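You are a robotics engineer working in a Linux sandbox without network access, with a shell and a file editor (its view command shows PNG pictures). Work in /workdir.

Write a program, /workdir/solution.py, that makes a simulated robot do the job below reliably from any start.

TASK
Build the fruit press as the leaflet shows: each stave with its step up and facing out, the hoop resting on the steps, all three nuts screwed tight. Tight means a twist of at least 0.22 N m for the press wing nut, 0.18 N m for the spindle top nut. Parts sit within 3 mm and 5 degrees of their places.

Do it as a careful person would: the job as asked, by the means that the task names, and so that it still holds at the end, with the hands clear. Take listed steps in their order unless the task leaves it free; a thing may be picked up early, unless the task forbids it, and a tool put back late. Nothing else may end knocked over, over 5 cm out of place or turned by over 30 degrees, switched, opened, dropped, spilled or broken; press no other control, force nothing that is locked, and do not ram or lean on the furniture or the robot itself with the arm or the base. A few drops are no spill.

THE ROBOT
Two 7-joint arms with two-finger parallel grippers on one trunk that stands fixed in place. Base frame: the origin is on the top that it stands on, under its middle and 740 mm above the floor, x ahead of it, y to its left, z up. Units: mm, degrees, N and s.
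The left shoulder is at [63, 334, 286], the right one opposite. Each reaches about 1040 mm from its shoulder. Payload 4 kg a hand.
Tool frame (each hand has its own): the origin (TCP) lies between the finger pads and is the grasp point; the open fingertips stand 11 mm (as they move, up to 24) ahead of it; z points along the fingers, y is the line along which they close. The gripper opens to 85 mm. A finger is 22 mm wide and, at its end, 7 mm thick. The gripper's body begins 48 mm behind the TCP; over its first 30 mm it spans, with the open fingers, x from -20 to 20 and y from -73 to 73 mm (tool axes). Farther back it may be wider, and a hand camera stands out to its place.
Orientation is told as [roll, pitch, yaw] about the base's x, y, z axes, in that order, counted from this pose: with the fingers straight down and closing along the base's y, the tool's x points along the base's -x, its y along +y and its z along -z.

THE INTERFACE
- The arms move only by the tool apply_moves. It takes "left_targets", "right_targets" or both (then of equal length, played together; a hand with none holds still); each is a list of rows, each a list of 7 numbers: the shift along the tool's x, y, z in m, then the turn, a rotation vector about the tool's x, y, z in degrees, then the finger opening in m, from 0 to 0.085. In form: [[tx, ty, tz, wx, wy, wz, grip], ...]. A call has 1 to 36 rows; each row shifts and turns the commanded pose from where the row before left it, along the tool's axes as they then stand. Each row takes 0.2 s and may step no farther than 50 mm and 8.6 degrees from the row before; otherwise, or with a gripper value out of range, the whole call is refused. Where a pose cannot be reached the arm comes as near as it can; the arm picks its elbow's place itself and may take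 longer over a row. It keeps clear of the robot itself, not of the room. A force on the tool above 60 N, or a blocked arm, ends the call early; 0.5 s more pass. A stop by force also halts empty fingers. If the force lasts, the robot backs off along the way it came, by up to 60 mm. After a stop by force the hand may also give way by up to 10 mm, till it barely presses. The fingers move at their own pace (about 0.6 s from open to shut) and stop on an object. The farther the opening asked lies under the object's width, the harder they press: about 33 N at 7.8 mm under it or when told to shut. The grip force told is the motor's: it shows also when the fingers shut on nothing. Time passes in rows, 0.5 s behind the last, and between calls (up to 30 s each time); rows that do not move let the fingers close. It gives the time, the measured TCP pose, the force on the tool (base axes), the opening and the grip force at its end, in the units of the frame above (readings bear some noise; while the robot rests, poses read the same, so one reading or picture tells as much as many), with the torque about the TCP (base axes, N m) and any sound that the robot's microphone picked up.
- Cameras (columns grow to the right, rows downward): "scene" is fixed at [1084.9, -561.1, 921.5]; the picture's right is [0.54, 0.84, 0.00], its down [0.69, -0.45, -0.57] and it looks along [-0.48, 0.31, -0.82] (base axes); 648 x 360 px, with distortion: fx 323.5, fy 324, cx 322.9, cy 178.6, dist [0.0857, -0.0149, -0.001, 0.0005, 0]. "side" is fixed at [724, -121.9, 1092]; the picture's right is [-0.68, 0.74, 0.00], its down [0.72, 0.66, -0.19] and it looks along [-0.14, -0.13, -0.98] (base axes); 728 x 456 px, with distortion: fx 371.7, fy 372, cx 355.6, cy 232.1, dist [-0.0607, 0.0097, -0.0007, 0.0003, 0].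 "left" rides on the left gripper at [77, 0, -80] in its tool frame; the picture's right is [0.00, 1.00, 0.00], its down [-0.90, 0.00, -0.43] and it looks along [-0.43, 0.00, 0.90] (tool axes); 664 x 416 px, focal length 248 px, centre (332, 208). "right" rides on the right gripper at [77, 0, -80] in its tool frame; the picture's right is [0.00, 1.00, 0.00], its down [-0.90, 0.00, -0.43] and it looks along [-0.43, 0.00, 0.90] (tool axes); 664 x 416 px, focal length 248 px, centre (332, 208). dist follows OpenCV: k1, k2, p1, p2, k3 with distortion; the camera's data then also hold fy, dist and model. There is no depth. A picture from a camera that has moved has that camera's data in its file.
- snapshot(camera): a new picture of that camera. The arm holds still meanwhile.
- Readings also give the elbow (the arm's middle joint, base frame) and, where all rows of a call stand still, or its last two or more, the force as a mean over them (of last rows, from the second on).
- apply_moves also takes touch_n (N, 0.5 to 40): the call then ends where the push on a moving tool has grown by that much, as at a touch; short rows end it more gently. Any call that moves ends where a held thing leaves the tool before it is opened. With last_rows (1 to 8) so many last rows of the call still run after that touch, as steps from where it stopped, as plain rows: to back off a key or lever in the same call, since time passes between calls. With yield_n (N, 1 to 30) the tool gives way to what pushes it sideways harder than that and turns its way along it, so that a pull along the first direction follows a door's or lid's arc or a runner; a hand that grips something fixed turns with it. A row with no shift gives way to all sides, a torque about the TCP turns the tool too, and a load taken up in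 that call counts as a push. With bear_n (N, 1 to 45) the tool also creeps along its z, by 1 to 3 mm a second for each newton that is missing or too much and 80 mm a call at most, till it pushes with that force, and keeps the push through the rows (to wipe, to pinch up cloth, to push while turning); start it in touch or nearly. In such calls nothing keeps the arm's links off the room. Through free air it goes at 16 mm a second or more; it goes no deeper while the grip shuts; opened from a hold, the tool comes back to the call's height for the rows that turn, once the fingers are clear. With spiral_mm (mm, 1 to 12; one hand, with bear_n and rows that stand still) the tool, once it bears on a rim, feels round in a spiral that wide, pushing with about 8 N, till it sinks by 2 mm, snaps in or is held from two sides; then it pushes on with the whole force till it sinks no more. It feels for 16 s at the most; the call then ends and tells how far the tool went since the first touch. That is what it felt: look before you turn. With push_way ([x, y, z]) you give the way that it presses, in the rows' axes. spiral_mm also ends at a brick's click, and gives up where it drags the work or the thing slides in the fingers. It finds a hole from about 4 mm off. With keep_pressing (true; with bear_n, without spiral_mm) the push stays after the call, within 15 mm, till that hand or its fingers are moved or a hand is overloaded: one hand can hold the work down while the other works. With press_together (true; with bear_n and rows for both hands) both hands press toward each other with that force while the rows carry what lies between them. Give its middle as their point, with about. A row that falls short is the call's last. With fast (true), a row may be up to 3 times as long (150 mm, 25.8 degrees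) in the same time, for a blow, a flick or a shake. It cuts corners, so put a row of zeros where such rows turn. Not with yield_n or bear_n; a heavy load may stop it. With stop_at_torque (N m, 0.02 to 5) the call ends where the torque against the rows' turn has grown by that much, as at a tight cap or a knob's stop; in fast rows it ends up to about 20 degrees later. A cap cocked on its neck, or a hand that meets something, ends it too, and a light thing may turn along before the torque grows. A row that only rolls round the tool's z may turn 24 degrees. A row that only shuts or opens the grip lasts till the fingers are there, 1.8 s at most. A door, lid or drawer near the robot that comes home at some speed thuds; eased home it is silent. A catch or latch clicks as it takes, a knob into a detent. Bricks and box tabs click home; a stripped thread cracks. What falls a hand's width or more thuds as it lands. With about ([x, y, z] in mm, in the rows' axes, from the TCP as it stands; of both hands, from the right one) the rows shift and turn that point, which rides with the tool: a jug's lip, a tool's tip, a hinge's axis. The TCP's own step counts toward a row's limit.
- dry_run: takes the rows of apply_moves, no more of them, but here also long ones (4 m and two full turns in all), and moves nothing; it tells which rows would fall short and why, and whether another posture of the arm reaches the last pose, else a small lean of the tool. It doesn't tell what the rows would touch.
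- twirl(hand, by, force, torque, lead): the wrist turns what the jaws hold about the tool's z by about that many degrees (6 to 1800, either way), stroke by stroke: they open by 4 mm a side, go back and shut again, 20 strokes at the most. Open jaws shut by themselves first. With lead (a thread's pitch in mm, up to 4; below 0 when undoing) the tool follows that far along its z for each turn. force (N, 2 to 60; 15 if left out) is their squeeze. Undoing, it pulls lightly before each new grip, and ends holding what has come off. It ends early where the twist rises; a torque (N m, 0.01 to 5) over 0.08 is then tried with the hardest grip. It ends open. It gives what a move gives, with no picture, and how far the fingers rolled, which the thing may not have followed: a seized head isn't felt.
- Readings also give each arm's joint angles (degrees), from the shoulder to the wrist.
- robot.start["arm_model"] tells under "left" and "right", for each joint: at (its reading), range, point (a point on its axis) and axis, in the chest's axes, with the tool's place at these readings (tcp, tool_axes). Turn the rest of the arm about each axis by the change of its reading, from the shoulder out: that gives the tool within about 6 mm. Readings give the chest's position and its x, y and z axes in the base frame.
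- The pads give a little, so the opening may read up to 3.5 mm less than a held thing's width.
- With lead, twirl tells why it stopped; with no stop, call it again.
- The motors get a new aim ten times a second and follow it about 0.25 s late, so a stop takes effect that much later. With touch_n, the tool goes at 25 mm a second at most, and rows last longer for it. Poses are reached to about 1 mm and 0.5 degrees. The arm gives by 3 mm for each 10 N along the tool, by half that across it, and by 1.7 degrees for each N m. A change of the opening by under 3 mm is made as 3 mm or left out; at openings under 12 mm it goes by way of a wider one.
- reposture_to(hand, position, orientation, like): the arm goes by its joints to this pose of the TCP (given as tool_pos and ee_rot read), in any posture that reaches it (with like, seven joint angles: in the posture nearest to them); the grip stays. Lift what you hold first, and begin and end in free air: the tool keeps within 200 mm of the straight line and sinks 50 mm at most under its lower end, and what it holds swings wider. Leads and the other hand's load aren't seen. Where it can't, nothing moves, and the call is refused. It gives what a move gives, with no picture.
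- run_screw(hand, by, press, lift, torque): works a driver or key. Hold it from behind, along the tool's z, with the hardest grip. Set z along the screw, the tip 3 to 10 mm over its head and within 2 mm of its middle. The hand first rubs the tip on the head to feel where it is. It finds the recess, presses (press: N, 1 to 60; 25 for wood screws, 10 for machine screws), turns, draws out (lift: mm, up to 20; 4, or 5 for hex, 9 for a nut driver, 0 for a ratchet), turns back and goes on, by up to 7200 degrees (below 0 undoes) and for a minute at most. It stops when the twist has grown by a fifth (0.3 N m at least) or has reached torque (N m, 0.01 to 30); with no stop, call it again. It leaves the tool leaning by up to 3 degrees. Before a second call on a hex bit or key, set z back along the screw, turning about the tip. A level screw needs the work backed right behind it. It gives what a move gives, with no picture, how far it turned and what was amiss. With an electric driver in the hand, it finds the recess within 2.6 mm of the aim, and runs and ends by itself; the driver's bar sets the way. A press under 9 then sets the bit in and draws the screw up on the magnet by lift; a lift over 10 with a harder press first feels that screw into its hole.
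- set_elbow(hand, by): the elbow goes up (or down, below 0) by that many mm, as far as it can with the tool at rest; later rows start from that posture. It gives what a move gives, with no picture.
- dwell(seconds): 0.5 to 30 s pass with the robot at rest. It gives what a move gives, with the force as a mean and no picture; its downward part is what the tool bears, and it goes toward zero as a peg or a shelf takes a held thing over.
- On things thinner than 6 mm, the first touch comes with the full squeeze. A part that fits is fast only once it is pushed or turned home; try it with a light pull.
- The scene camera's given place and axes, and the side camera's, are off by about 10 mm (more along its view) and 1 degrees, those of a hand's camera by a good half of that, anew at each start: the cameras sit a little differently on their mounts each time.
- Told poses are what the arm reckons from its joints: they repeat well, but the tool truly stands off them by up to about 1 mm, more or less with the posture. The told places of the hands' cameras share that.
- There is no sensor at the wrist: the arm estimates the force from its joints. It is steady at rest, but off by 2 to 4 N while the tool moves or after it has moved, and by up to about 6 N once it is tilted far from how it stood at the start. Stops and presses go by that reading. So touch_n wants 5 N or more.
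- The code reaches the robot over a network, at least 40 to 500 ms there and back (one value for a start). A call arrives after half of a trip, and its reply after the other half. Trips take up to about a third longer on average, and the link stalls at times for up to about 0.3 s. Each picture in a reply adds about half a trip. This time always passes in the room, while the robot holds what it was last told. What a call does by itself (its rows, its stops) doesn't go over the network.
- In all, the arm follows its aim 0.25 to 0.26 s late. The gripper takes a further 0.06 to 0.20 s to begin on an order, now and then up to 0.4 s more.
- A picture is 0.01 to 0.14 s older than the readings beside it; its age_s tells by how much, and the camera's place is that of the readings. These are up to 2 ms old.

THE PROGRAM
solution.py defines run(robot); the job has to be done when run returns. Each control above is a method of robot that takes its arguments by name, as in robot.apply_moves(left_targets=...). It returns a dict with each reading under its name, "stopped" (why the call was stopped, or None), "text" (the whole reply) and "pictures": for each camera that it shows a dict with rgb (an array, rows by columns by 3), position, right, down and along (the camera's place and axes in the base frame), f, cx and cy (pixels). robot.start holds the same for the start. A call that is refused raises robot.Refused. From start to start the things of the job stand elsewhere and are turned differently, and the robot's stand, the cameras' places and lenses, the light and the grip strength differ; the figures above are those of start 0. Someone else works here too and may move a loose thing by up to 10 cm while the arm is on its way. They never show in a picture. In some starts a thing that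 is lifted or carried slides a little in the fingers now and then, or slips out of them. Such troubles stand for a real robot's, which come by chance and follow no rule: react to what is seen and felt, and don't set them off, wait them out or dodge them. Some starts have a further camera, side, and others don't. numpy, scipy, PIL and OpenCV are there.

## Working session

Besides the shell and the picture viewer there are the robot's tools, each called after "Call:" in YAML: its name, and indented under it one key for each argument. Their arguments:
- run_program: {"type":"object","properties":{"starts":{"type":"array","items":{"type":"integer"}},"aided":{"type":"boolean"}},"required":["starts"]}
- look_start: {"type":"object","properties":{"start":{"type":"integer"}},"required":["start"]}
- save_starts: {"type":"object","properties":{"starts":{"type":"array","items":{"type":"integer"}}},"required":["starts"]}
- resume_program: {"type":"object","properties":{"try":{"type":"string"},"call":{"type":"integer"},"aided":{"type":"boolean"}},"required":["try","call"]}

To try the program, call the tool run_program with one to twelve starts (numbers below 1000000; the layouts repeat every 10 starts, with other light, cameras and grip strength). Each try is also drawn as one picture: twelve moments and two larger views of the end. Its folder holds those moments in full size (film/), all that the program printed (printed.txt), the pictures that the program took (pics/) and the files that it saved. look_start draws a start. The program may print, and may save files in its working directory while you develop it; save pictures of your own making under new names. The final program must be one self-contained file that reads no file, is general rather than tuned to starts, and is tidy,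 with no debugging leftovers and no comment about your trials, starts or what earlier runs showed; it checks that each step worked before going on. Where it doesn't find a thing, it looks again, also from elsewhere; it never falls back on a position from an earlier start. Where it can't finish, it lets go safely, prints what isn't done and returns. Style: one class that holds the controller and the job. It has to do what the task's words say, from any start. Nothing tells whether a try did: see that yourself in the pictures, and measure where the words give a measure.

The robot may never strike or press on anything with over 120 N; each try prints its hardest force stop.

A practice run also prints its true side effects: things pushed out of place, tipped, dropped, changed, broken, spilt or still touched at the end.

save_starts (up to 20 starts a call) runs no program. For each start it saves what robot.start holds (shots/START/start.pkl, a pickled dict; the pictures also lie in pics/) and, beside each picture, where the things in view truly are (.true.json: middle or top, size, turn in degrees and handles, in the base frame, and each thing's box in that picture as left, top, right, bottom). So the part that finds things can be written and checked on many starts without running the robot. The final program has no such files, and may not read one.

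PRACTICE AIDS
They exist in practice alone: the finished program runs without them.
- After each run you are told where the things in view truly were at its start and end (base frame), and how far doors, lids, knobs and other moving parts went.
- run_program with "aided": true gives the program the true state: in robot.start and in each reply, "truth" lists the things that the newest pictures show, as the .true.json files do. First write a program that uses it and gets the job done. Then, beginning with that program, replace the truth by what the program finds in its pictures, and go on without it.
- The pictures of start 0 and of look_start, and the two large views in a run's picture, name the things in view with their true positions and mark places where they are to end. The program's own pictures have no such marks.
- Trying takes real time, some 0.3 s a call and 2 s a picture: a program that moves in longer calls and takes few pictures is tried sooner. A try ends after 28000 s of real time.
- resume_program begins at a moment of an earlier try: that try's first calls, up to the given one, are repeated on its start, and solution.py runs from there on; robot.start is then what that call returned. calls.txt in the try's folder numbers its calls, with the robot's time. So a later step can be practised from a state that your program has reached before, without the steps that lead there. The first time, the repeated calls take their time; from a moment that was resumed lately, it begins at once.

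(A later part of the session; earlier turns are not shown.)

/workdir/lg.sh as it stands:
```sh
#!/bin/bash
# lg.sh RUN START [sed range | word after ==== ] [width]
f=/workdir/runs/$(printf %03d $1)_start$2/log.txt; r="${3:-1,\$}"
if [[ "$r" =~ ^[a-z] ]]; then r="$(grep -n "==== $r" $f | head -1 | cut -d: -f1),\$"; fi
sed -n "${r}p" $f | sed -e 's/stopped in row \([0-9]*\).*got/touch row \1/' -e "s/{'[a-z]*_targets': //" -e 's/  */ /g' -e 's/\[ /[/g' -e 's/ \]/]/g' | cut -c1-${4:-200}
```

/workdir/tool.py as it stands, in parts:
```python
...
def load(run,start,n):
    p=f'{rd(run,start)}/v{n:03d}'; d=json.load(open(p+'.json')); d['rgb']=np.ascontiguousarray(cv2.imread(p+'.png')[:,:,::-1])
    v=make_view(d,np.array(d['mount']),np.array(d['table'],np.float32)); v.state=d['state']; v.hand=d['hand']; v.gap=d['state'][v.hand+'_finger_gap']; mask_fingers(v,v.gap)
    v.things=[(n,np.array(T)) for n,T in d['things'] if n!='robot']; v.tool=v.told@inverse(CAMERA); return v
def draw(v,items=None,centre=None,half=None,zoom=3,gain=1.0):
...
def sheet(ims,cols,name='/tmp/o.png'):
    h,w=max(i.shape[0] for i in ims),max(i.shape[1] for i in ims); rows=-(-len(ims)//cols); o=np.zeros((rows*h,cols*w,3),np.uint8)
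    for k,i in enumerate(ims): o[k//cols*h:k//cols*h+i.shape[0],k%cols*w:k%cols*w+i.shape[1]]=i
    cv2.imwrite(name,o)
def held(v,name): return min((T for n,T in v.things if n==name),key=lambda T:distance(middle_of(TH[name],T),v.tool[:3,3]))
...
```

```bash
cd /workdir && grep -n "LOWERED\|PLAN\|====\|Setback\|EXAMINED\|off seat\|refit stave" runs/021_start43/log.txt | cut -c1-190 | head -120
```

```text
60:==== ring: call 23, t54.2, real 165 s, cpu 36 s, 199 MB
67:EXAMINED ring True [815.0, -146.9, 8.0] rpy [0.0, 0.0, -0.4]
68:PLAN ring right final True score 0.3 w24.5 grip [19.0, 47.2, 30.8] rpy [-0.0, 10.0, -18.0] tilt 10->10 to [554.8, -159.2, 30.0] rpy [0.0, 0.0, -0.5] 14.7s
94:LOWERED ring True calls 3 [0.6, 0.2, -0.3] [-0.1, -0.3, -0.0]
99:   off seat ring [0.3 0.  0.3]
100:   off seat ring [0.3 0.  0.3]
101:==== stave: call 45, t135.1, real 277 s, cpu 49 s, 199 MB
102:PLAN stave right final True score 0.1 w12 grip [5.6, 0.0, 88.9] rpy [0.0, -32.0, 180.0] tilt 32->32 to [602.5, -144.3, 30.0] rpy [0.0, 0.0, 107.2] 0.7s
107:      refit stave 0.56 n115 by [0.3, 1.0, -0.0] [0.7, -0.1, -0.6]
127:LOWERED stave True calls 1 [0.1, -0.2, -0.7] [-0.4, 0.1, -0.1]
131:      refit stave 0.64 n161 by [0.4, 0.0, -0.5] [0.0, -0.2, 0.0]
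132:   off seat stave [ 0.3 -0.5  0.2]
133:   off seat stave [ 0.3 -0.5  0.2]
134:==== stave: call 60, t174.7, real 330 s, cpu 51 s, 199 MB
135:PLAN stave right final True score 1.5 w12 grip [0.7, 0.0, 82.4] rpy [0.0, -16.0, 180.0] tilt 16->16 to [555.8, -108.6, 30.0] rpy [0.0, 0.0, 179.0] 2.0s
139:      refit stave 0.60 n137 by [0.5, 0.7, -0.0] [0.6, -0.1, -0.2]
162:LOWERED stave True calls 3 [0.5, 0.1, -0.3] [-0.2, 0.2, 0.1]
166:      refit stave 0.52 n161 by [0.1, -0.2, -0.3] [-0.2, 0.0, 0.0]
167:   off seat stave [ 0.2 -0.3  0.2]
168:   off seat stave [ 0.2 -0.3  0.2]
169:==== stave: call 76, t208.9, real 392 s, cpu 54 s, 199 MB
170:PLAN stave right final True score 0.5 w12 grip [-1.5, 0.0, 90.4] rpy [0.0, 8.0, 180.0] tilt 8->8 to [507.9, -142.7, 30.0] rpy [0.0, 0.0, -108.8] 1.1s
174:      refit stave 0.66 n165 by [0.3, -0.0, 0.0] [-0.1, -0.3, -0.1]
216:LOWERED stave True calls 11 [-0.0, 0.0, -0.6] [0.1, 0.4, 0.3]
220:      refit stave 0.63 n161 by [0.3, 0.5, -0.2] [-0.1, 0.0, 0.0]
221:   off seat stave [ 0.6 -0.2  0.1]
222:   off seat stave [ 0.6 -0.2  0.1]
223:==== stave: call 100, t255.3, real 471 s, cpu 56 s, 199 MB
224:PLAN stave right final True score -0.1 w12 grip [1.5, 0.0, 90.4] rpy [0.0, -8.0, 180.0] tilt 8->8 to [585.5, -119.5, 30.0] rpy [0.0, 0.0, 142.9] 0.5s
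228:      refit stave 0.55 n158 by [0.0, 0.1, -0.0] [0.0, 0.0, 0.2]
247:LOWERED stave True calls 1 [0.8, -0.2, 0.1] [-0.6, 0.3, -0.1]
251:      refit stave 0.42 n125 by [-0.2, -0.8, 0.1] [0.1, 0.4, -0.0]
252:   off seat stave [0.8 0.1 0.4]
253:   off seat stave [0.8 0.1 0.4]
254:==== stave: call 114, t284.9, real 509 s, cpu 58 s, 199 MB
255:PLAN stave right final True score 1.6 w12 grip [0.0, 0.0, 90.5] rpy [0.0, 0.0, 0.0] tilt 0->0 to [526.2, -117.4, 30.0] rpy [0.0, 0.0, -144.9] 0.6s
259:      refit stave 0.51 n165 by [0.3, 0.0, -0.0] [0.1, -0.1, -0.9]
290:LOWERED stave True calls 6 [0.9, 0.7, -0.1] [-0.3, -0.0, 0.4]
294:      refit stave 0.38 n128 by [-0.2, -0.1, 0.1] [-0.1, -0.5, -0.0]
295:   off seat stave [0.6 0.1 0.5]
296:   off seat stave [0.6 0.1 0.5]
297:==== stave: call 133, t321.4, real 564 s, cpu 60 s, 199 MB
298:PLAN stave right final True score 1.6 w12 grip [4.3, 0.0, 81.9] rpy [0.0, -8.0, 180.0] tilt 8->8 to [508.1, -173.6, 30.0] rpy [0.0, 0.0, -72.9] 0.6s
302:      refit stave 0.59 n165 by [-1.1, 0.4, -0.0] [0.3, 0.1, -0.0]
334:LOWERED stave True calls 7 [0.5, 0.4, -0.3] [-0.5, 0.3, -0.0]
338:      refit stave 0.64 n161 by [0.4, 0.5, -0.2] [-0.3, -0.1, -0.0]
339:   off seat stave [ 0.9 -0.2  0.4]
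340:   off seat stave [ 0.9 -0.2  0.4]
341:==== stave: call 153, t356.4, real 622 s, cpu 62 s, 199 MB
342:PLAN stave right final True score 1.5 w12 grip [1.0, 0.0, 82.3] rpy [0.0, -24.0, 180.0] tilt 24->24 to [554.7, -209.6, 30.0] rpy [0.0, 0.0, -0.6] 0.8s
346:      refit stave 0.57 n165 by [-0.8, 0.6, -0.0] [0.5, 0.1, -0.7]
405:LOWERED stave True calls 17 [-0.2, 0.4, -0.5] [-0.3, -0.0, 0.0]
409:      refit stave 0.56 n161 by [-0.3, 0.5, -0.4] [0.2, -0.3, 0.0]
410:   off seat stave [ 0.6 -0.4  0.4]
411:   off seat stave [ 0.6 -0.4  0.4]
412:==== stave: call 183, t407.4, real 722 s, cpu 65 s, 199 MB
413:PLAN stave right final True score 1.4 w12 grip [-4.3, 0.0, 81.9] rpy [0.0, 8.0, 180.0] tilt 8->8 to [603.5, -175.3, 30.0] rpy [0.0, 0.0, 71.2] 0.8s
417:      refit stave 0.53 n165 by [-0.8, 0.1, -0.0] [0.0, 0.2, -0.4]
440:LOWERED stave True calls 2 [1.3, -2.2, 3.9] [-0.7, 0.0, -0.2]
444:      refit stave 0.45 n142 by [0.0, -0.5, 0.1] [0.6, -0.9, -0.0]
445:   off seat stave [1.3 0.1 1.1]
446:   off seat stave [1.3 0.1 1.1]
447:==== stave: call 198, t435.5, real 775 s, cpu 67 s, 199 MB
448:PLAN stave right final True score 1.7 w12 grip [0.0, 0.0, 90.5] rpy [0.0, 0.0, 180.0] tilt 0->0 to [525.4, -198.7, 30.0] rpy [0.0, 0.0, -36.6] 0.8s
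452:      refit stave 0.60 n165 by [-0.0, -0.1, -0.0] [-0.1, 0.1, 0.8]
472:LOWERED stave True calls 1 [0.4, 0.4, 0.5] [0.1, 0.0, -0.1]
476:      refit stave 0.58 n127 by [0.1, 0.7, 0.0] [-0.0, -0.5, 0.0]
477:   off seat stave [0.7 0.  0.5]
478:   off seat stave [0.7 0.  0.5]
479:==== stave: call 212, t460.8, real 813 s, cpu 69 s, 199 MB
480:PLAN stave right final True score 0.8 w12 grip [0.0, 0.0, 90.5] rpy [0.0, 0.0, 0.0] tilt 0->0 to [584.8, -199.9, 30.0] rpy [0.0, 0.0, 35.8] 0.5s
484:      refit stave 0.55 n165 by [1.2, 0.1, -0.0] [0.4, -0.2, -0.2]
504:LOWERED stave True calls 1 [0.8, 0.6, -1.0] [-0.0, -0.0, 0.3]
508:      refit stave 0.52 n127 by [-0.1, 0.6, -0.1] [0.1, 0.4, -0.0]
509:   off seat stave [ 0.5 -0.1  0.4]
510:   off seat stave [ 0.5 -0.1  0.4]
511:==== hoop: call 227, t497.7, real 865 s, cpu 70 s, 199 MB
519:EXAMINED hoop True [782.2, -354.7, 8.0] rpy [0.0, -0.0, 0.0]
520:PLAN hoop right final True score 1.3 w4 grip [53.5, 0.0, 43.4] rpy [0.0, 0.0, 90.0] tilt 0->0 to [555.1, -159.4, 118.0] rpy [0.0, 0.0, 119.3] 1.9s
542:LOWERED hoop True calls 1 [0.5, -0.2, -0.5] [-0.2, 0.0, -0.1]
547:   off seat hoop [ 0.4 -0.7  0.3]
548:   off seat hoop [ 0.4 -0.7  0.3]
549:==== plunger: call 247, t536.5, real 919 s, cpu 74 s, 199 MB
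557:EXAMINED plunger True [946.7, -341.8, 8.0] rpy [0.0, -0.0, 0.0]
558:PLAN plunger right final False score -5.7 w26 grip [-6.5, 0.0, 89.7] rpy [0.0, -40.0, 0.0] tilt 40->40 to [415.8, 41.3, 0.0] rpy [0.0, 0.0, 100.0] 2.5s
584:EXAMINED plunger True [417.9, 42.2, 0.0] rpy [0.0, 0.0, 0.0]
585:PLAN plunger right final True score 1.9 w26 grip [0.0, 0.0, 97.0] rpy [0.0, 0.0, 0.0] tilt 0->0 to [555.8, -158.7, 30.0] rpy [0.0, 0.0, -160.8] 2.7s
607:LOWERED plunger True calls 1 [-0.5, -0.0, 0.4] [0.1, 0.1, 0.1]
612:   off seat plunger [0.6 1.  0.2]
613:   off seat plunger [0.6 1.  0.2]
614:==== beam: call 285, t627.9, real 1026 s, cpu 81 s, 199 MB
615:PLAN beam right final True score 4.5 w10 grip [0.0, 0.0, 86.0] rpy [0.0, 0.0, 0.0] tilt 0->0 to [556.2, -158.8, 170.0] rpy [0.0, 0.0, 179.2] 0.6s
638:LOWERED beam True calls 1 [-0.0, -0.0, -1.0] [-0.1, -0.2, 0.1]
643:   off seat beam [ 0.4 -0.6  0.1]
644:   off seat beam [ 0.4 -0.6  0.1]
645:==== wing nut: call 300, t655.5, real 1070 s, cpu 83 s, 199 MB
654:EXAMINED wing nut True [366.7, -343.2, 8.0] rpy [0.0, 0.0, 175.1]
655:PLAN wing nut right final False score -3.2 w42 grip [0.0, -2.3, 28.7] rpy [0.0, 10.0, -90.0] tilt 10->10 to [375.5, 41.1, 0.0] rpy [0.0, 0.0, 90.0] 16.5s
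682:EXAMINED wing nut True [372.5, 41.0, 0.0] rpy [0.0, -0.0, -88.5]
683:PLAN wing nut right final True score 4.4 w42 grip [0.0, 0.0, 28.9] rpy [0.0, 0.0, 90.0] tilt 0->0 to [473.5, -157.4, 186.0] rpy [0.0, 0.0, -1.0] 5.4s
746:EXAMINED wing nut True [472.7, -158.1, 189.7] rpy [-0.4, -3.3, 50.8]
747:   off seat wing nut [0.9 3.7 3.3]
793:EXAMINED wing nut True [472.8, -158.4, 186.5] rpy [0.0, -0.0, 6.9]
794:   off seat wing nut [0.8 0.5 0. ]
830:EXAMINED wing nut True [472.4, -157.9, 185.8] rpy [0.0, -0.0, 8.6]
831:   off seat wing nut [ 0.2 -0.2  0. ]
856:   off seat wing nut [ 0.  -0.2  0. ]
857:==== wing nut: call 466, t1055.6, real 1891 s, cpu 119 s, 199 MB
866:EXAMINED wing nut True [125.8, -213.8, 15.1] rpy [-128.2, -1.0, 86.7]
867:PLAN wing nut right final False score -0.9 w16.0R grip [0.4, -16.6, -13.4] rpy [179.0, -3.8, -87.9] tilt 48->48 to [349.3, 47.6, 16.1] rpy [-128.2, -1.0, -138.3] 90.6s
876:Setback with the wing nut: the fingers did not get hold of it.
885:EXAMINED wing nut True [124.6, -214.5, 13.3] rpy [121.7, 0.9, -80.5]
886:PLAN wing nut left final False score -25.3 w42 grip [0.0, 20.1, 8.4] rpy [180.0, -50.0, 90.0] tilt 8->40 to [361.0, -267.0, 26.3] rpy [90.0, 0.0, 85.2] 28.2s
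917:EXAMINED wing nut True [356.6, -267.5, 24.4] rpy [-90.8, -3.0, -95.7]
918:PLAN wing nut left final False score -12.5 w42 grip [0.0, 13.2, 17.8] rpy [0.0, 80.0, 90.0] tilt 11->62 to [374.5, 41.6, 2.7] rpy [18.0, 0.0, 150.0] 13.3s
944:EXAMINED wing nut True [370.3, 42.2, 0.0] rpy [-0.0, 0.0, 151.3]
945:PLAN wing nut right final True score -0.6 w42 grip [0.0, 0.0, 28.9] rpy [0.0, 0.0, 90.0] tilt 0->0 to [636.5, -159.1, 186.0] rpy [0.0, 0.0, -0.5] 2.2s
1006:   off seat wing nut [0. 0. 0.]
1007:==== bar: call 572, t1451.3, real 2674 s, cpu 261 s, 268 MB
1016:EXAMINED bar True [256.8, -332.4, 18.0] rpy [-0.0, -0.0, -4.7]
```

```bash
cd /workdir && ls runs/021_start43 | grep -v '^v[0-9]\|^at' ; cat runs/021_start43/printed.txt | head -40
```

```text
calls.txt
film
film.png
log.txt
pics
printed.txt
solution.py
Setback with the wing nut: the fingers did not get hold of it.
The press is built and its three nuts are tight.
```

```bash
cd /workdir && ./lg.sh 21 43 412,446 230; ./lg.sh 21 43 341,411 200
```

```text
==== stave: call 183, t407.4, real 722 s, cpu 65 s, 199 MB
PLAN stave right final True score 1.4 w12 grip [-4.3, 0.0, 81.9] rpy [0.0, 8.0, 180.0] tilt 8->8 to [603.5, -175.3, 30.0] rpy [0.0, 0.0, 71.2] 0.8s
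#184 t411.8 r fetch.travel 9 at [369.9 -196.5 144.7] [0.2 8. 175.3] F [-0.3 -0.4 0.5] Tz 0.04 gap 24.0 0.2 J [20 14 -8 126 12 33 -42]
#185 snap v058
 refit rack 0.49 n726 by [-0.9, 0.7, 0.0] [0.0, 0.0, 0.0]
 refit stave 0.53 n165 by [-0.8, 0.1, -0.0] [0.0, 0.2, -0.4]
 facing margin 0.07
#186 t415.5 r fetch.grasp 4 10 at [368.7 -196.5 89.7] [0.3 7.9 174.7] F [-0.4 -0.1 1.2] Tz -0.08 gap 24.0 0.2 J [24 22 -4 131 17 22 -48]
#187 t416.9 r squeeze.set_fingers 1 at [368.7 -196.6 89.7] [0.3 7.9 174.7] F [-0.4 -0.2 1.1] Tz -0.07 gap 12.0 30.5 J [24 22 -4 131 17 21 -48]
#188 t418.3 r advance.fetch 2 at [369.1 -195.9 120.3] [0.2 7.9 174.7] F [-1.3 0. -2.6] Tz 0.04 gap 12.0 29.9 J [22 18 -7 128 14 28 -45]
#189 snap v059
 check_hold stave 0.53 n107 by [0.3, -0.1, -1.1] [0.1, -0.2, -0.2]
 slid? 0.62 in tool [-5.7, 0.4, 14.2] [-0.0, -3.1, -0.1]
#190 t423.3 r fit_in.travel 17 at [601.9 -179.1 235.5] [0.1 10.9 -108.9] F [-1.4 -0.2 0.5] Tz 0.03 gap 12.0 30.4 J [0 35 -18 74 1 66 56]
#191 snap v060
 check_hold stave 0.61 n119 by [-0.9, -0.4, -0.0] [-0.3, 0.2, 0.3]
 refit base 0.51 n1010 by [-1.0, 0.7, 0.0] [0.0, 0.0, 0.4]
 align stave 0.71 n272 by [0.1, 0.2, 0.0] [0.0, 0.0, -0.0]
#192 t426.4 r advance.fit_in 6 at [601.3 -178.4 150.5] [0.1 11.3 -108.9] F [-0.1 -0.4 0.9] Tz -0.08 gap 12.0 30.5 J [0 40 -17 82 2 53 57]
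#193 snap v061
 check_hold stave 0.55 n87 by [0.5, 0.6, -0.5] [0.4, -0.2, 0.0]
 slid? 0.61 in tool [-4.6, 0.8, -3.8] [-0.4, -3.1, 0.0]
 refit base 0.42 n855 by [-0.1, -0.3, 0.0] [0.0, 0.0, -0.2]
 align stave 0.52 n205 by [0.0, -0.0, 0.0] [0.0, 0.0, 0.0]
#194 t430.4 r press.press 11 7 at [602.2 -180.9 127.7] [-0.2 14.1 -109.1] F [-0.2 -3.1 1.1] Tz -0.24 gap 12.0 30.7 J [-3 41 -19 85 0 48 60] 
 >> ["touch row 11"]
#195 t432.1 r press.press 4 11 at [602.1 -180.7 127.3] [-0.1 14. -109.2] F [-2.8 -5. 10.8] Tz -0.28 gap 12.0 30.8 J [-2 41 -19 85 0 48 60]
 PRESSED stave to 3.9 off aim [0.8 1.6 -6.] grip [0.6, -0.1, -11.4] rpy [0.3, 6.6, 0.4]
LOWERED stave True calls 2 [1.3, -2.2, 3.9] [-0.7, 0.0, -0.2]
#196 t434.0 r let_go.set_fingers 1 at [601.9 -180.7 127.2] [-0.1 13.9 -109.2] F [-1. -0.8 0.3] Tz -0.17 gap 24.0 0.0 J [-2 41 -19 85 0 48 60]
#197 t435.5 r let_go.rise 3 at [601. -178.9 177.3] [-0.3 14.5 -108.7] F [-0.3 -0.4 -1.1] Tz -0.15 gap 24.0 0.0 J [-3 38 -20 82 -1 55 60]
#198 snap v062
 refit stave 0.45 n142 by [0.0, -0.5, 0.1] [0.6, -0.9, -0.0]
 off seat stave [1.3 0.1 1.1]
 off seat stave [1.3 0.1 1.1]
==== stave: call 153, t356.4, real 622 s, cpu 62 s, 199 MB
PLAN stave right final True score 1.5 w12 grip [1.0, 0.0, 82.3] rpy [0.0, -24.0, 180.0] tilt 24->24 to [554.7, -209.6, 30.0] rpy [0.0, 0.0, -0.6] 0.8s
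#154 t361.8 r fetch.travel 15 at [167. -179.6 144.9] [0. -24.1 175.4] F [-0.4 -2.1 0.4] Tz 0.03 gap 24.0 0.0 J [16 16 -18 133 -13 52 -29]
#155 snap v049
 refit rack 0.39 n361 by [1.1, -0.2, 0.0] [0.0, 0.0, -0.1]
 refit stave 0.57 n165 by [-0.8, 0.6, -0.0] [0.5, 0.1, -0.7]
 facing margin 0.06
#156 t365.5 r fetch.grasp 4 10 at [168.5 -180.3 90.5] [-0.4 -24.4 174.4] F [-0.9 -0.2 0.9] Tz 0.17 gap 24.0 0.1 J [17 25 -17 137 -13 39 -27]
#157 t367.1 r squeeze.set_fingers 1 at [168.5 -180.4 90.6] [-0.3 -24.4 174.4] F [-0.9 -0.4 1.1] Tz 0.17 gap 12.0 30.8 J [17 25 -17 137 -13 39 -27]
#158 t368.3 r advance.fetch 2 at [168.9 -179.8 120.3] [-0.4 -24.4 174.4] F [-0.3 -0.5 -1.3] Tz 0.02 gap 12.0 30.8 J [16 20 -17 135 -13 46 -28]
#159 snap v050
 check_hold stave 0.46 n130 by [-0.9, -0.7, -0.2] [0.1, 0.5, -0.1]
#160 t372.7 r fit_in.travel 14 at [558.4 -207.5 222.7] [0.3 -23.6 179.4] F [-2.2 -1.2 -0.6] Tz 0.12 gap 12.0 30.7 J [8 51 -9 48 1 104 -15]
#161 snap v051
 check_hold stave 0.51 n131 by [-0.5, 0.7, 0.1] [0.0, 0.3, -0.1]
 refit base 0.48 n868 by [0.2, 0.1, 0.0] [0.0, 0.0, -0.1]
 align stave 0.69 n311 by [0.2, 0.2, 0.0] [0.0, 0.0, 0.0]
#162 t375.6 r advance.fit_in 6 at [558.6 -207.7 138.] [0.3 -23.6 179.4] F [-0.7 -0.8 1.4] Tz 0.09 gap 12.0 30.8 J [8 54 -9 56 2 92 -15]
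#163 snap v052
 check_hold stave 0.50 n130 by [1.1, 0.2, -0.2] [-0.0, -0.8, -0.1]
 refit base 0.46 n688 by [-0.1, 0.0, 0.0] [0.0, 0.0, -0.1]
 align stave 0.62 n279 by [0.2, 0.1, 0.0] [0.0, 0.0, -0.1]
#164 t379.1 r press.press 10 7 at [558.2 -208.3 128.] [0.4 -24.3 179.3] F [-0.6 -0.9 0.3] Tz 0.07 gap 12.0 30.7 J [8 56 -8 56 2 92 -15] 
 >> ["touch row 9"]
#165 t380.9 r press.press 4 11 at [558.4 -208.2 128.3] [0.4 -24.3 179.3] F [-1. -1.3 0.1] Tz -0.02 gap 12.0 30.8 J [8 56 -8 56 1 92 -15] 
 >> ["touch row 4"]
 PRESSED stave to 15.3 off aim [0.8 -0.9 -1.] grip [0.9, -0.1, -1.2] rpy [-0.2, -0.2, -0.2]
#166 t382.0 r lower.lower 1 at [559.1 -207.5 135.2] [0.3 -24.2 179.4] F [-0.9 0.1 -1.3] Tz -0.09 gap 12.0 30.9 J [8 55 -8 56 1 93 -15]
#167 snap v053
 check_hold stave 0.46 n130 by [0.1, -0.0, -0.4] [-0.1, -0.1, 0.1]
 refit base 0.45 n671 by [-0.0, -0.1, 0.0] [0.0, 0.0, 0.2]
 align stave 0.62 n279 by [0.2, 0.1, 0.0] [0.0, 0.0, -0.1]
#168 t385.3 r press.press 10 7 at [558.7 -207.9 128.4] [0.4 -24.3 179.3] F [-0.6 -0.9 1.3] Tz 0.05 gap 12.0 30.4 J [8 56 -8 56 1 92 -15] 
 >> ["touch row 8"]
#169 t387.3 r press.press 4 11 at [558.7 -208. 128.1] [0.5 -24.5 179.2] F [-0.2 -1.5 0.9] Tz 0.06 gap 12.0 31.0 J [8 56 -8 56 1 93 -15] 
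 >> ["touch row 4"]
 PRESSED stave to 14.7 off aim [1.1 -1.2 -0.4] grip [0.7, -0.0, -1.6] rpy [-0.1, -0.3, -0.2]
#170 t388.6 r lower.lower 1 at [559.1 -207.5 135.8] [0.1 -24.1 179.4] F [-1.2 -0.3 -1.6] Tz -0.13 gap 12.0 30.7 J [8 55 -8 56 1 93 -14]
#171 snap v054
 check_hold stave 0.47 n130 by [-0.4, 0.1, -0.4] [0.1, 0.3, 0.0]
 refit base 0.45 n671 by [-0.2, -0.1, 0.0] [0.0, 0.0, -0.0]
 align stave 0.62 n278 by [0.2, 0.2, 0.0] [0.0, 0.0, -0.1]
#172 t391.8 r press.press 10 7 at [560.3 -207.3 130.] [0.1 -24.2 179.4] F [-1.6 -0.7 1.6] Tz -0.02 gap 12.0 31.1 J [8 56 -8 56 1 93 -14] 
 >> ["touch row 8"]
#173 t393.7 r press.press 4 11 at [560.4 -207.3 130.] [0.1 -24.2 179.4] F [-1.3 -0.6 1.] Tz 0.01 gap 12.0 31.0 J [8 56 -8 56 1 93 -14] 
 >> ["touch row 4"]
 PRESSED stave to 16.1 off aim [1.4 -1.8 -0.9] grip [0.5, -0.0, -2.0] rpy [-0.2, -0.0, -0.1]
#174 t394.8 r lower.lower 1 at [560.2 -207.4 137.6] [0.1 -24.1 179.4] F [-1.3 -1.1 -0.9] Tz -0.08 gap 12.0 30.7 J [8 55 -8 55 1 93 -14]
#175 snap v055
 check_hold stave 0.46 n130 by [-0.2, -0.3, -0.1] [-0.0, 0.1, -0.1]
 refit base 0.43 n673 by [-0.2, -0.4, 0.0] [0.0, 0.0, 0.0]
 align stave 0.62 n279 by [0.2, 0.2, 0.0] [0.0, 0.0, -0.1]
#176 t398.0 r press.press 10 7 at [558.9 -206.5 130.1] [0.1 -24.3 179.4] F [-0.1 -0.1 2.] Tz 0.14 gap 12.0 31.0 J [8 56 -8 56 1 92 -14] 
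 >> ["touch row 8"]
#177 t399.9 r press.press 4 11 at [559.3 -206.1 130.3] [0.5 -24.1 179.3] F [0.2 -0.4 1.3] Tz 0.23 gap 12.0 31.5 J [8 56 -8 56 1 92 -15] 
 >> ["touch row 4"]
 PRESSED stave to 16.3 off aim [1.4 -1.7 -1.1] grip [0.5, -0.3, -2.1] rpy [-0.2, 0.1, -0.2]
#178 t401.1 r lower.lower 1 at [558.7 -206.3 137.5] [0.4 -24. 179.3] F [-0.7 -0.4 -1.3] Tz 0.12 gap 12.0 30.8 J [8 55 -8 56 1 93 -15]
#179 snap v056
 check_hold stave 0.51 n130 by [0.2, 0.4, 0.2] [0.2, -0.1, 0.1]
 refit base 0.44 n690 by [0.0, -0.1, 0.0] [0.0, 0.0, 0.2]
 align stave 0.62 n277 by [0.2, 0.2, 0.0] [0.0, 0.0, -0.1]
#180 t404.7 r press.press 10 7 at [557.6 -208.2 113.3] [0.6 -24. 179.2] F [-0.6 -1.7 4.6] Tz 0.18 gap 12.0 29.9 J [8 56 -8 58 1 90 -14]
 PRESSED stave to -0.5 off aim [0.2 -0.8 -1.8] grip [0.6, -0.2, -1.9] rpy [-0.3, -0.1, -0.1]
LOWERED stave True calls 17 [-0.2, 0.4, -0.5] [-0.3, -0.0, 0.0]
#181 t406.0 r let_go.set_fingers 1 at [558. -207.5 111.8] [0.6 -24. 179.2] F [-0.4 -0.3 1.3] Tz 0.27 gap 24.0 0.2 J [8 56 -8 58 1 90 -15]
#182 t407.4 r let_go.rise 3 at [557. -207.8 167.] [0.6 -24. 179.2] F [1. -0.9 0.2] Tz -0.1 gap 24.0 0.1 J [8 53 -8 54 1 97 -15]
#183 snap v057
 refit stave 0.56 n161 by [-0.3, 0.5, -0.4] [0.2, -0.3, 0.0]
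 off seat stave [0.6 -0.4 0.4]
 off seat stave [0.6 -0.4 0.4]
```

View /workdir/runs/021_start43/film.png

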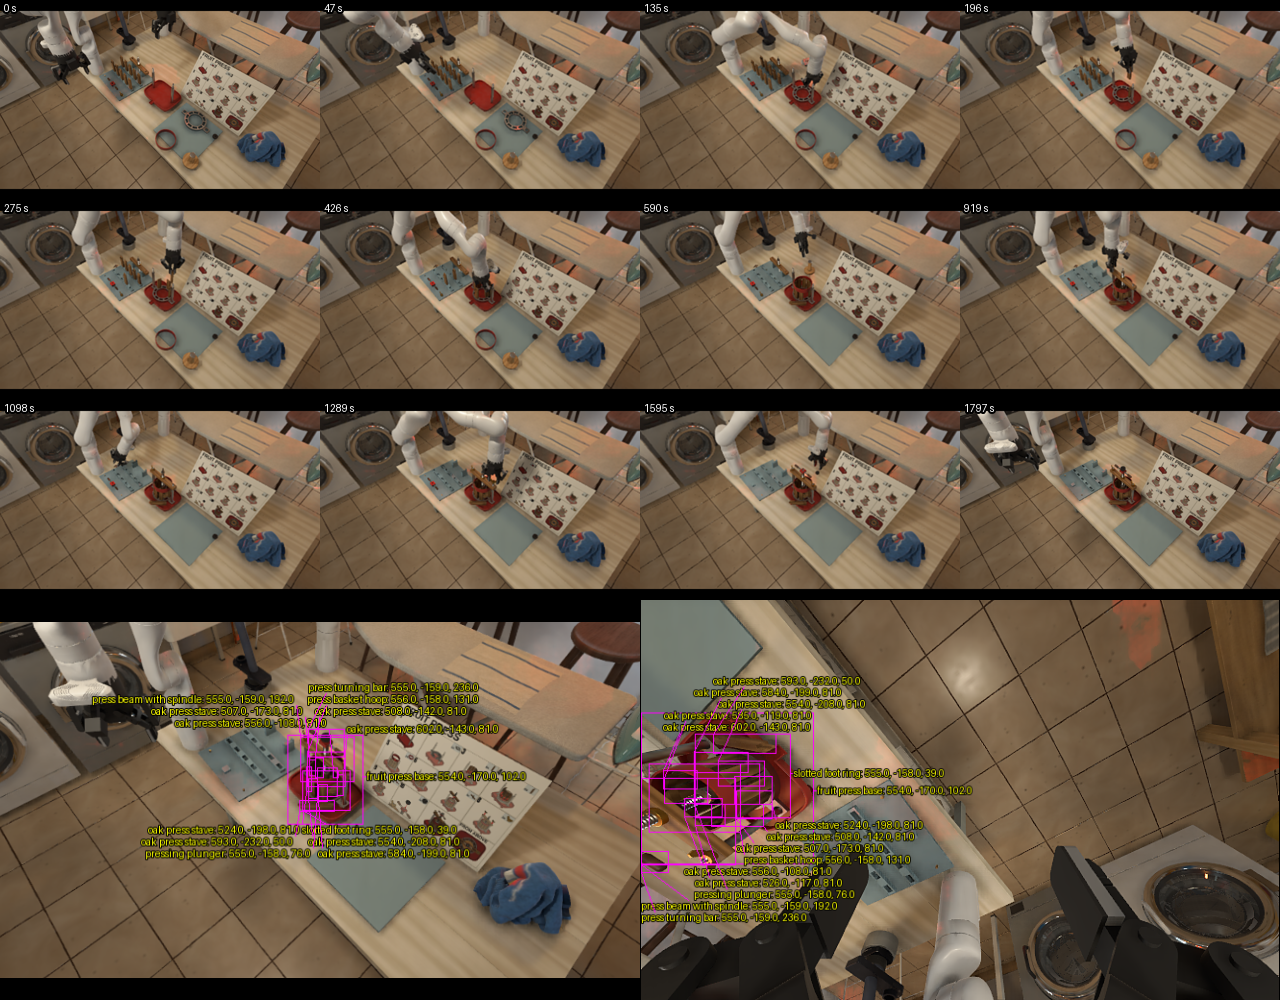

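```bash
cd /workdir && export OMP_NUM_THREADS=1 && cat > /tmp/a.py <<'E'
from tool import *
ims=[]
for n in (58,59,60,61,62,63):
    v=load(21,43,n); T=held(v,'stave') if n<63 else None
    c=(332,290) 
    ims.append(draw(v,[],c,(110,120),2,1.4))
for n in (58,59,60,61,62,63):
    v=load(21,43,n)
    ims.append(draw(v,None,(332,290),(110,120),2,1.4))
sheet([ims[i] for i in (1,2,3,4,7,8,9,10)],4)
E
PYTHONPATH=$PYTHONPATH:/workdir python /tmp/a.py
```

```text
(no output)
```

View /tmp/o.png

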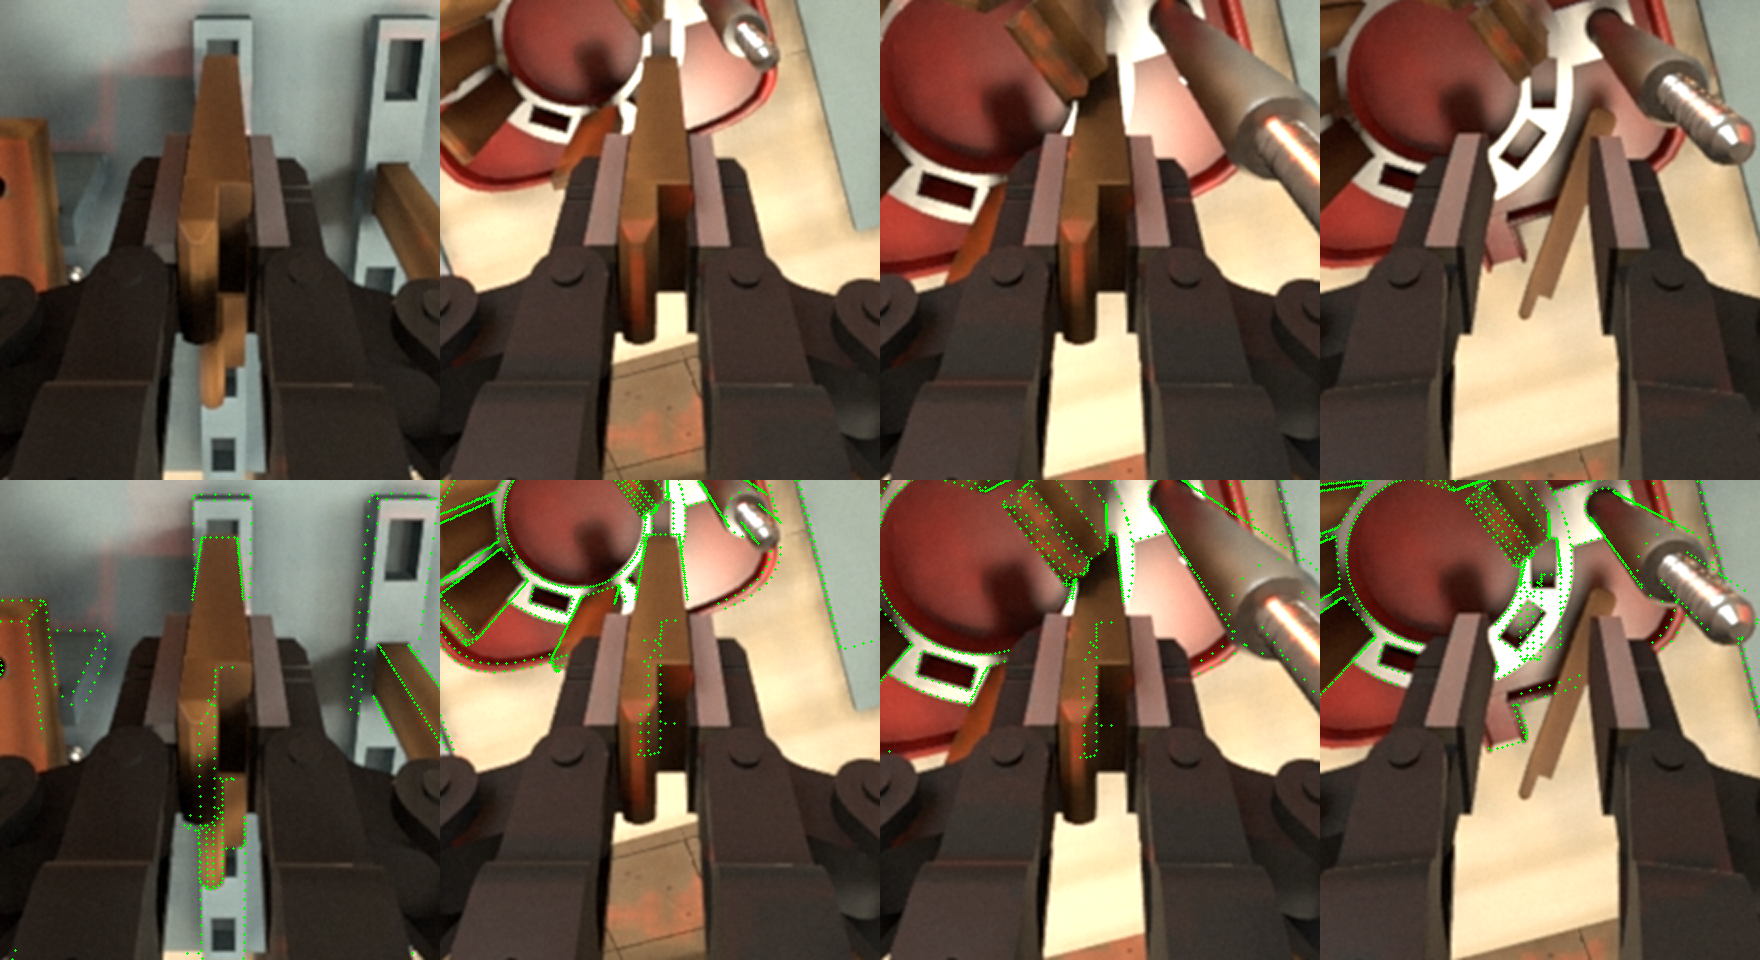

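```bash
cd /workdir && grep -c "slid?" runs/021_*/log.txt; grep -h -B1 "slid?" runs/021_*/log.txt | grep -v '^--' | paste - - | sed 's/  */ /g' | cut -c1-170 | head -70
```

```text
runs/021_start40/log.txt:3
runs/021_start41/log.txt:4
runs/021_start42/log.txt:4
runs/021_start43/log.txt:7
runs/021_start44/log.txt:3
runs/021_start45/log.txt:6
runs/021_start46/log.txt:0
runs/021_start47/log.txt:7
runs/021_start48/log.txt:14
runs/021_start49/log.txt:8
 check_hold hoop 0.40 n199 by [-0.8, -0.9, -1.8] [-0.6, 0.7, -0.4]	 slid? 0.54 in tool [-1.5, 0.2, 4.1] [0.7, -0.7, 0.6]
 check_hold bar 0.34 n169 by [-0.4, 0.1, 1.2] [0.1, 0.8, -0.1]	 slid? 0.42 in tool [0.3, -0.1, -2.8] [-0.0, 3.4, -0.2]
 check_hold top nut 0.34 n68 by [-0.5, -0.3, -0.7] [-0.6, 1.0, 0.0]	 slid? 0.39 in tool [2.7, 0.2, 0.5] [-0.2, 5.2, 0.0]
 check_hold stave 0.60 n83 by [-0.7, -0.3, 0.3] [-0.2, 0.5, 0.2]	 slid? 0.69 in tool [2.2, 0.4, 4.8] [-0.3, 1.2, 0.0]
 check_hold stave 0.60 n86 by [-2.2, -1.3, 0.3] [-0.7, 1.4, -0.0]	 slid? 0.66 in tool [-3.7, -0.3, 0.1] [0.1, -2.2, 0.0]
 check_hold hoop 0.43 n189 by [-0.0, -0.5, -0.4] [-1.2, 0.1, 0.3]	 slid? 0.58 in tool [-0.5, 0.5, 2.8] [-0.1, -0.5, 0.1]
 check_hold wing nut 0.68 n121 by [0.8, 0.1, 0.2] [0.1, -1.9, -0.0]	 slid? 0.78 in tool [0.4, 0.1, -1.9] [-0.1, -2.1, -0.0]
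 check_hold ring 0.19 n464 by [-0.5, 0.2, -0.2] [0.5, 0.4, -0.4]	 slid? 0.62 in tool [0.1, -0.8, 3.3] [3.0, -3.6, -0.3]
 check_hold wing nut 0.53 n53 by [-0.0, -0.1, 0.0] [-0.1, 0.0, 0.1]	 slid? 0.60 in tool [2.9, 0.0, -2.9] [0.0, 6.1, 0.0]
 check_hold wing nut 0.39 n56 by [0.0, -0.6, -0.8] [-1.0, 0.1, 0.0]	 slid? 0.54 in tool [-4.3, -0.6, 10.6] [0.5, -9.4, -0.0]
 check_hold bar 0.42 n171 by [0.1, 0.2, -0.2] [-0.2, 0.0, -0.5]	 slid? 0.46 in tool [2.8, -0.3, -3.2] [0.1, 7.9, 0.4]
 check_hold stave 0.52 n75 by [-1.3, 0.2, -0.2] [0.3, 0.8, 0.1]	 slid? 0.56 in tool [8.7, -0.6, -3.8] [0.4, 6.1, -0.2]
 check_hold stave 0.46 n94 by [-2.5, 0.5, -0.1] [0.5, 1.7, 0.0]	 slid? 0.51 in tool [-6.8, -0.1, 2.8] [0.2, -5.1, -0.1]
 check_hold stave 0.53 n107 by [0.3, -0.1, -1.1] [0.1, -0.2, -0.2]	 slid? 0.62 in tool [-5.7, 0.4, 14.2] [-0.0, -3.1, -0.1]
 check_hold stave 0.55 n87 by [0.5, 0.6, -0.5] [0.4, -0.2, 0.0]	 slid? 0.61 in tool [-4.6, 0.8, -3.8] [-0.4, -3.1, 0.0]
 check_hold stave 0.53 n117 by [-0.3, 0.4, -0.4] [0.3, 0.1, -0.1]	 slid? 0.57 in tool [-5.2, -0.4, 12.9] [0.3, -3.2, -0.1]
 check_hold top nut 0.53 n76 by [0.0, 0.8, -0.1] [1.4, -0.1, 0.0]	 slid? 0.59 in tool [-2.7, 0.0, 0.6] [-0.0, -5.2, -0.0]
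 check_hold top nut 0.44 n75 by [-0.3, -0.1, -1.7] [0.2, 0.3, -0.0]	 slid? 0.51 in tool [-2.1, -0.2, 3.2] [0.2, -3.2, 0.0]
 check_hold wing nut 0.25 n131 by [0.5, -0.2, -0.5] [-0.0, -2.3, 0.1]	 slid? 0.57 in tool [0.6, 0.0, 1.5] [0.0, -2.0, -0.0]
 check_hold top nut 0.46 n74 by [-0.3, -0.6, -0.5] [-0.8, 0.5, -0.0]	 slid? 0.51 in tool [-4.7, 0.3, 3.3] [-0.2, -8.6, -0.0]
 check_hold top nut 0.44 n75 by [0.2, -1.1, -0.5] [-1.5, -0.4, 0.0]	 slid? 0.49 in tool [-3.9, -0.2, 2.9] [0.1, -7.2, 0.0]
 check_hold stave 0.44 n87 by [-1.5, 0.7, -0.1] [0.3, 1.0, -0.1]	 slid? 0.52 in tool [22.3, -0.8, -14.9] [0.2, 17.9, -0.2]
 check_hold stave 0.38 n110 by [0.8, -1.0, -0.8] [-0.7, -0.4, -0.0]	 slid? 0.64 in tool [-22.0, 0.8, 16.0] [-0.2, -17.7, 0.3]
 check_hold stave 0.57 n76 by [0.5, 2.3, -0.0] [1.5, -0.4, 0.1]	 slid? 0.66 in tool [-7.2, -0.0, -1.7] [-0.1, -4.9, -0.1]
 check_hold stave 0.63 n120 by [-1.3, -1.7, 0.4] [-0.9, 0.9, 0.2]	 slid? 0.70 in tool [0.9, -0.7, 2.5] [0.2, 0.6, -0.1]
 check_hold hoop 0.25 n202 by [1.2, -1.8, -0.7] [-3.5, -0.9, -0.9]	 slid? 0.40 in tool [1.0, -0.1, 5.2] [0.3, 0.3, -0.4]
 check_hold hoop 0.29 n205 by [0.7, 0.8, 0.0] [0.5, -0.3, 0.4]	 slid? 0.35 in tool [0.7, -0.5, 1.1] [0.6, 0.5, -0.2]
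 check_hold ring 0.12 n490 by [0.4, 0.6, -0.3] [1.1, -0.4, -0.2]	 slid? 0.43 in tool [-2.6, -0.2, -6.4] [-0.2, -1.5, -1.3]
 check_hold ring 0.39 n465 by [-1.4, -0.9, -0.2] [0.4, 0.2, 1.6]	 slid? 0.73 in tool [2.8, 0.7, -2.2] [-1.8, -0.1, -2.5]
 check_hold stave 0.60 n79 by [0.9, 2.3, 0.0] [1.5, -0.6, 0.0]	 slid? 0.70 in tool [-6.6, 0.5, -2.2] [-0.3, -4.7, -0.0]
 check_hold hoop 0.44 n202 by [-0.1, 0.2, -1.2] [0.1, 0.2, 0.1]	 slid? 0.54 in tool [-0.2, -0.0, 3.3] [0.7, 0.2, 0.2]
 check_hold plunger 0.75 n77 by [0.3, 0.2, 2.8] [-0.0, 0.2, 0.1]	 slid? 0.82 in tool [3.7, -0.2, -2.3] [0.1, 0.3, 0.0]
 check_hold top nut 0.34 n66 by [0.8, 0.1, -0.3] [0.8, -1.7, -0.0]	 slid? 0.45 in tool [3.1, 0.1, -1.6] [-0.0, 6.6, 0.0]
 check_hold top nut 0.41 n65 by [0.2, -0.8, 0.4] [-1.6, -0.5, 0.0]	 slid? 0.54 in tool [-2.4, 0.1, 0.1] [-0.1, -4.7, 0.0]
 check_hold ring 0.34 n440 by [-1.5, -0.6, 0.0] [0.6, 0.0, 1.1]	 slid? 0.53 in tool [2.4, 0.4, -2.2] [-1.4, -0.2, -1.9]
 check_hold ring 0.20 n434 by [-0.3, -0.5, -0.0] [-0.4, -0.1, 0.6]	 slid? 0.58 in tool [1.7, -0.4, 1.2] [0.5, 0.0, -1.0]
 check_hold ring 0.12 n441 by [0.3, 0.3, -0.3] [0.1, 0.3, -0.3]	 slid? 0.24 in tool [-3.7, -0.1, 6.2] [-0.2, -14.6, -0.7]
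 check_hold ring 0.11 n444 by [-0.3, -0.2, -0.2] [-0.2, 0.3, 0.2]	 slid? 0.27 in tool [-5.6, -0.2, 4.3] [-0.7, -18.0, -1.2]
 check_hold ring 0.48 n461 by [-0.5, -0.7, 1.6] [0.5, -1.0, 1.2]	 slid? 0.63 in tool [0.4, -0.2, -1.9] [-0.4, -1.2, -3.3]
 check_hold stave 0.48 n130 by [-1.6, 2.6, -0.6] [1.7, 1.0, 0.0]	 slid? 0.66 in tool [2.2, -0.5, 4.0] [0.2, -0.1, -0.2]
 check_hold stave 0.64 n129 by [0.5, 1.0, -1.3] [0.6, -0.6, -0.1]	 slid? 0.72 in tool [0.6, 0.2, 3.4] [-0.3, 0.1, 0.1]
 check_hold plunger 0.58 n99 by [-1.9, -0.5, 1.9] [-0.1, 1.0, -0.2]	 slid? 0.64 in tool [3.3, 1.9, -3.0] [-0.8, -0.1, -0.5]
 check_hold wing nut 0.59 n40 by [-1.2, 0.2, 0.7] [0.2, 2.1, -0.1]	 slid? 0.74 in tool [1.6, -0.0, -4.6] [-0.1, -1.9, 0.1]
 check_hold wing nut 0.58 n39 by [-0.2, -0.0, 0.1] [-0.1, 0.1, -0.2]	 slid? 0.74 in tool [2.2, 0.1, -1.8] [-0.0, -0.2, -0.0]
 check_hold wing nut 0.38 n128 by [0.4, 0.3, 0.3] [0.6, -1.0, 0.0]	 slid? 0.65 in tool [1.1, 0.0, 0.5] [0.0, 0.5, -0.1]
 check_hold bar 0.43 n162 by [-0.1, -0.2, -0.2] [-0.1, -0.4, 0.1]	 slid? 0.49 in tool [1.6, 0.1, -2.0] [-0.1, 4.8, -0.0]
 check_hold top nut 0.38 n74 by [0.1, 0.1, -1.5] [-0.1, 0.0, -0.0]	 slid? 0.45 in tool [-5.0, 0.1, 4.9] [-0.1, -5.8, 0.0]
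 check_hold top nut 0.43 n68 by [0.3, -0.3, -0.7] [-0.6, -0.5, 0.0]	 slid? 0.55 in tool [-3.3, 0.3, 3.0] [-0.2, -6.2, -0.0]
 check_hold ring 0.12 n206 by [-0.1, -0.1, -0.6] [-0.0, 0.0, -0.0]	 slid? 0.21 in tool [4.1, 0.0, -6.2] [-0.1, 12.2, 0.1]
 check_hold ring 0.14 n467 by [0.0, -0.1, -0.3] [-0.4, -0.1, -0.0]	 slid? 0.20 in tool [5.4, -0.3, -6.9] [0.5, 15.0, -0.2]
 check_hold ring 0.12 n468 by [-0.1, -0.1, -0.0] [-0.1, 0.1, 0.0]	 slid? 0.17 in tool [7.7, -0.2, 9.8] [0.2, 2.8, 0.4]
 check_hold stave 0.29 n130 by [1.7, 1.3, 0.5] [0.8, -1.0, 0.1]	 slid? 0.44 in tool [12.0, -1.1, -3.1] [0.6, 7.6, -0.4]
 check_hold stave 0.51 n95 by [-1.1, 0.5, -0.4] [0.2, 0.7, 0.0]	 slid? 0.56 in tool [-9.9, -0.8, 1.2] [0.4, -6.3, -0.1]
 check_hold stave 0.42 n96 by [-0.4, 1.4, 0.5] [1.0, 0.2, 0.2]	 slid? 0.46 in tool [-5.7, -1.5, -0.1] [1.1, -3.5, -0.4]
 check_hold stave 0.38 n110 by [-0.8, 0.1, 0.2] [0.1, 0.6, -0.1]	 slid? 0.47 in tool [1.9, 0.1, -7.8] [0.0, 6.0, 0.3]
 check_hold stave 0.55 n119 by [-0.3, -0.6, -2.3] [-0.1, 0.9, -0.5]	 slid? 0.67 in tool [-2.3, 0.7, 2.6] [-0.4, -1.1, 0.4]
```

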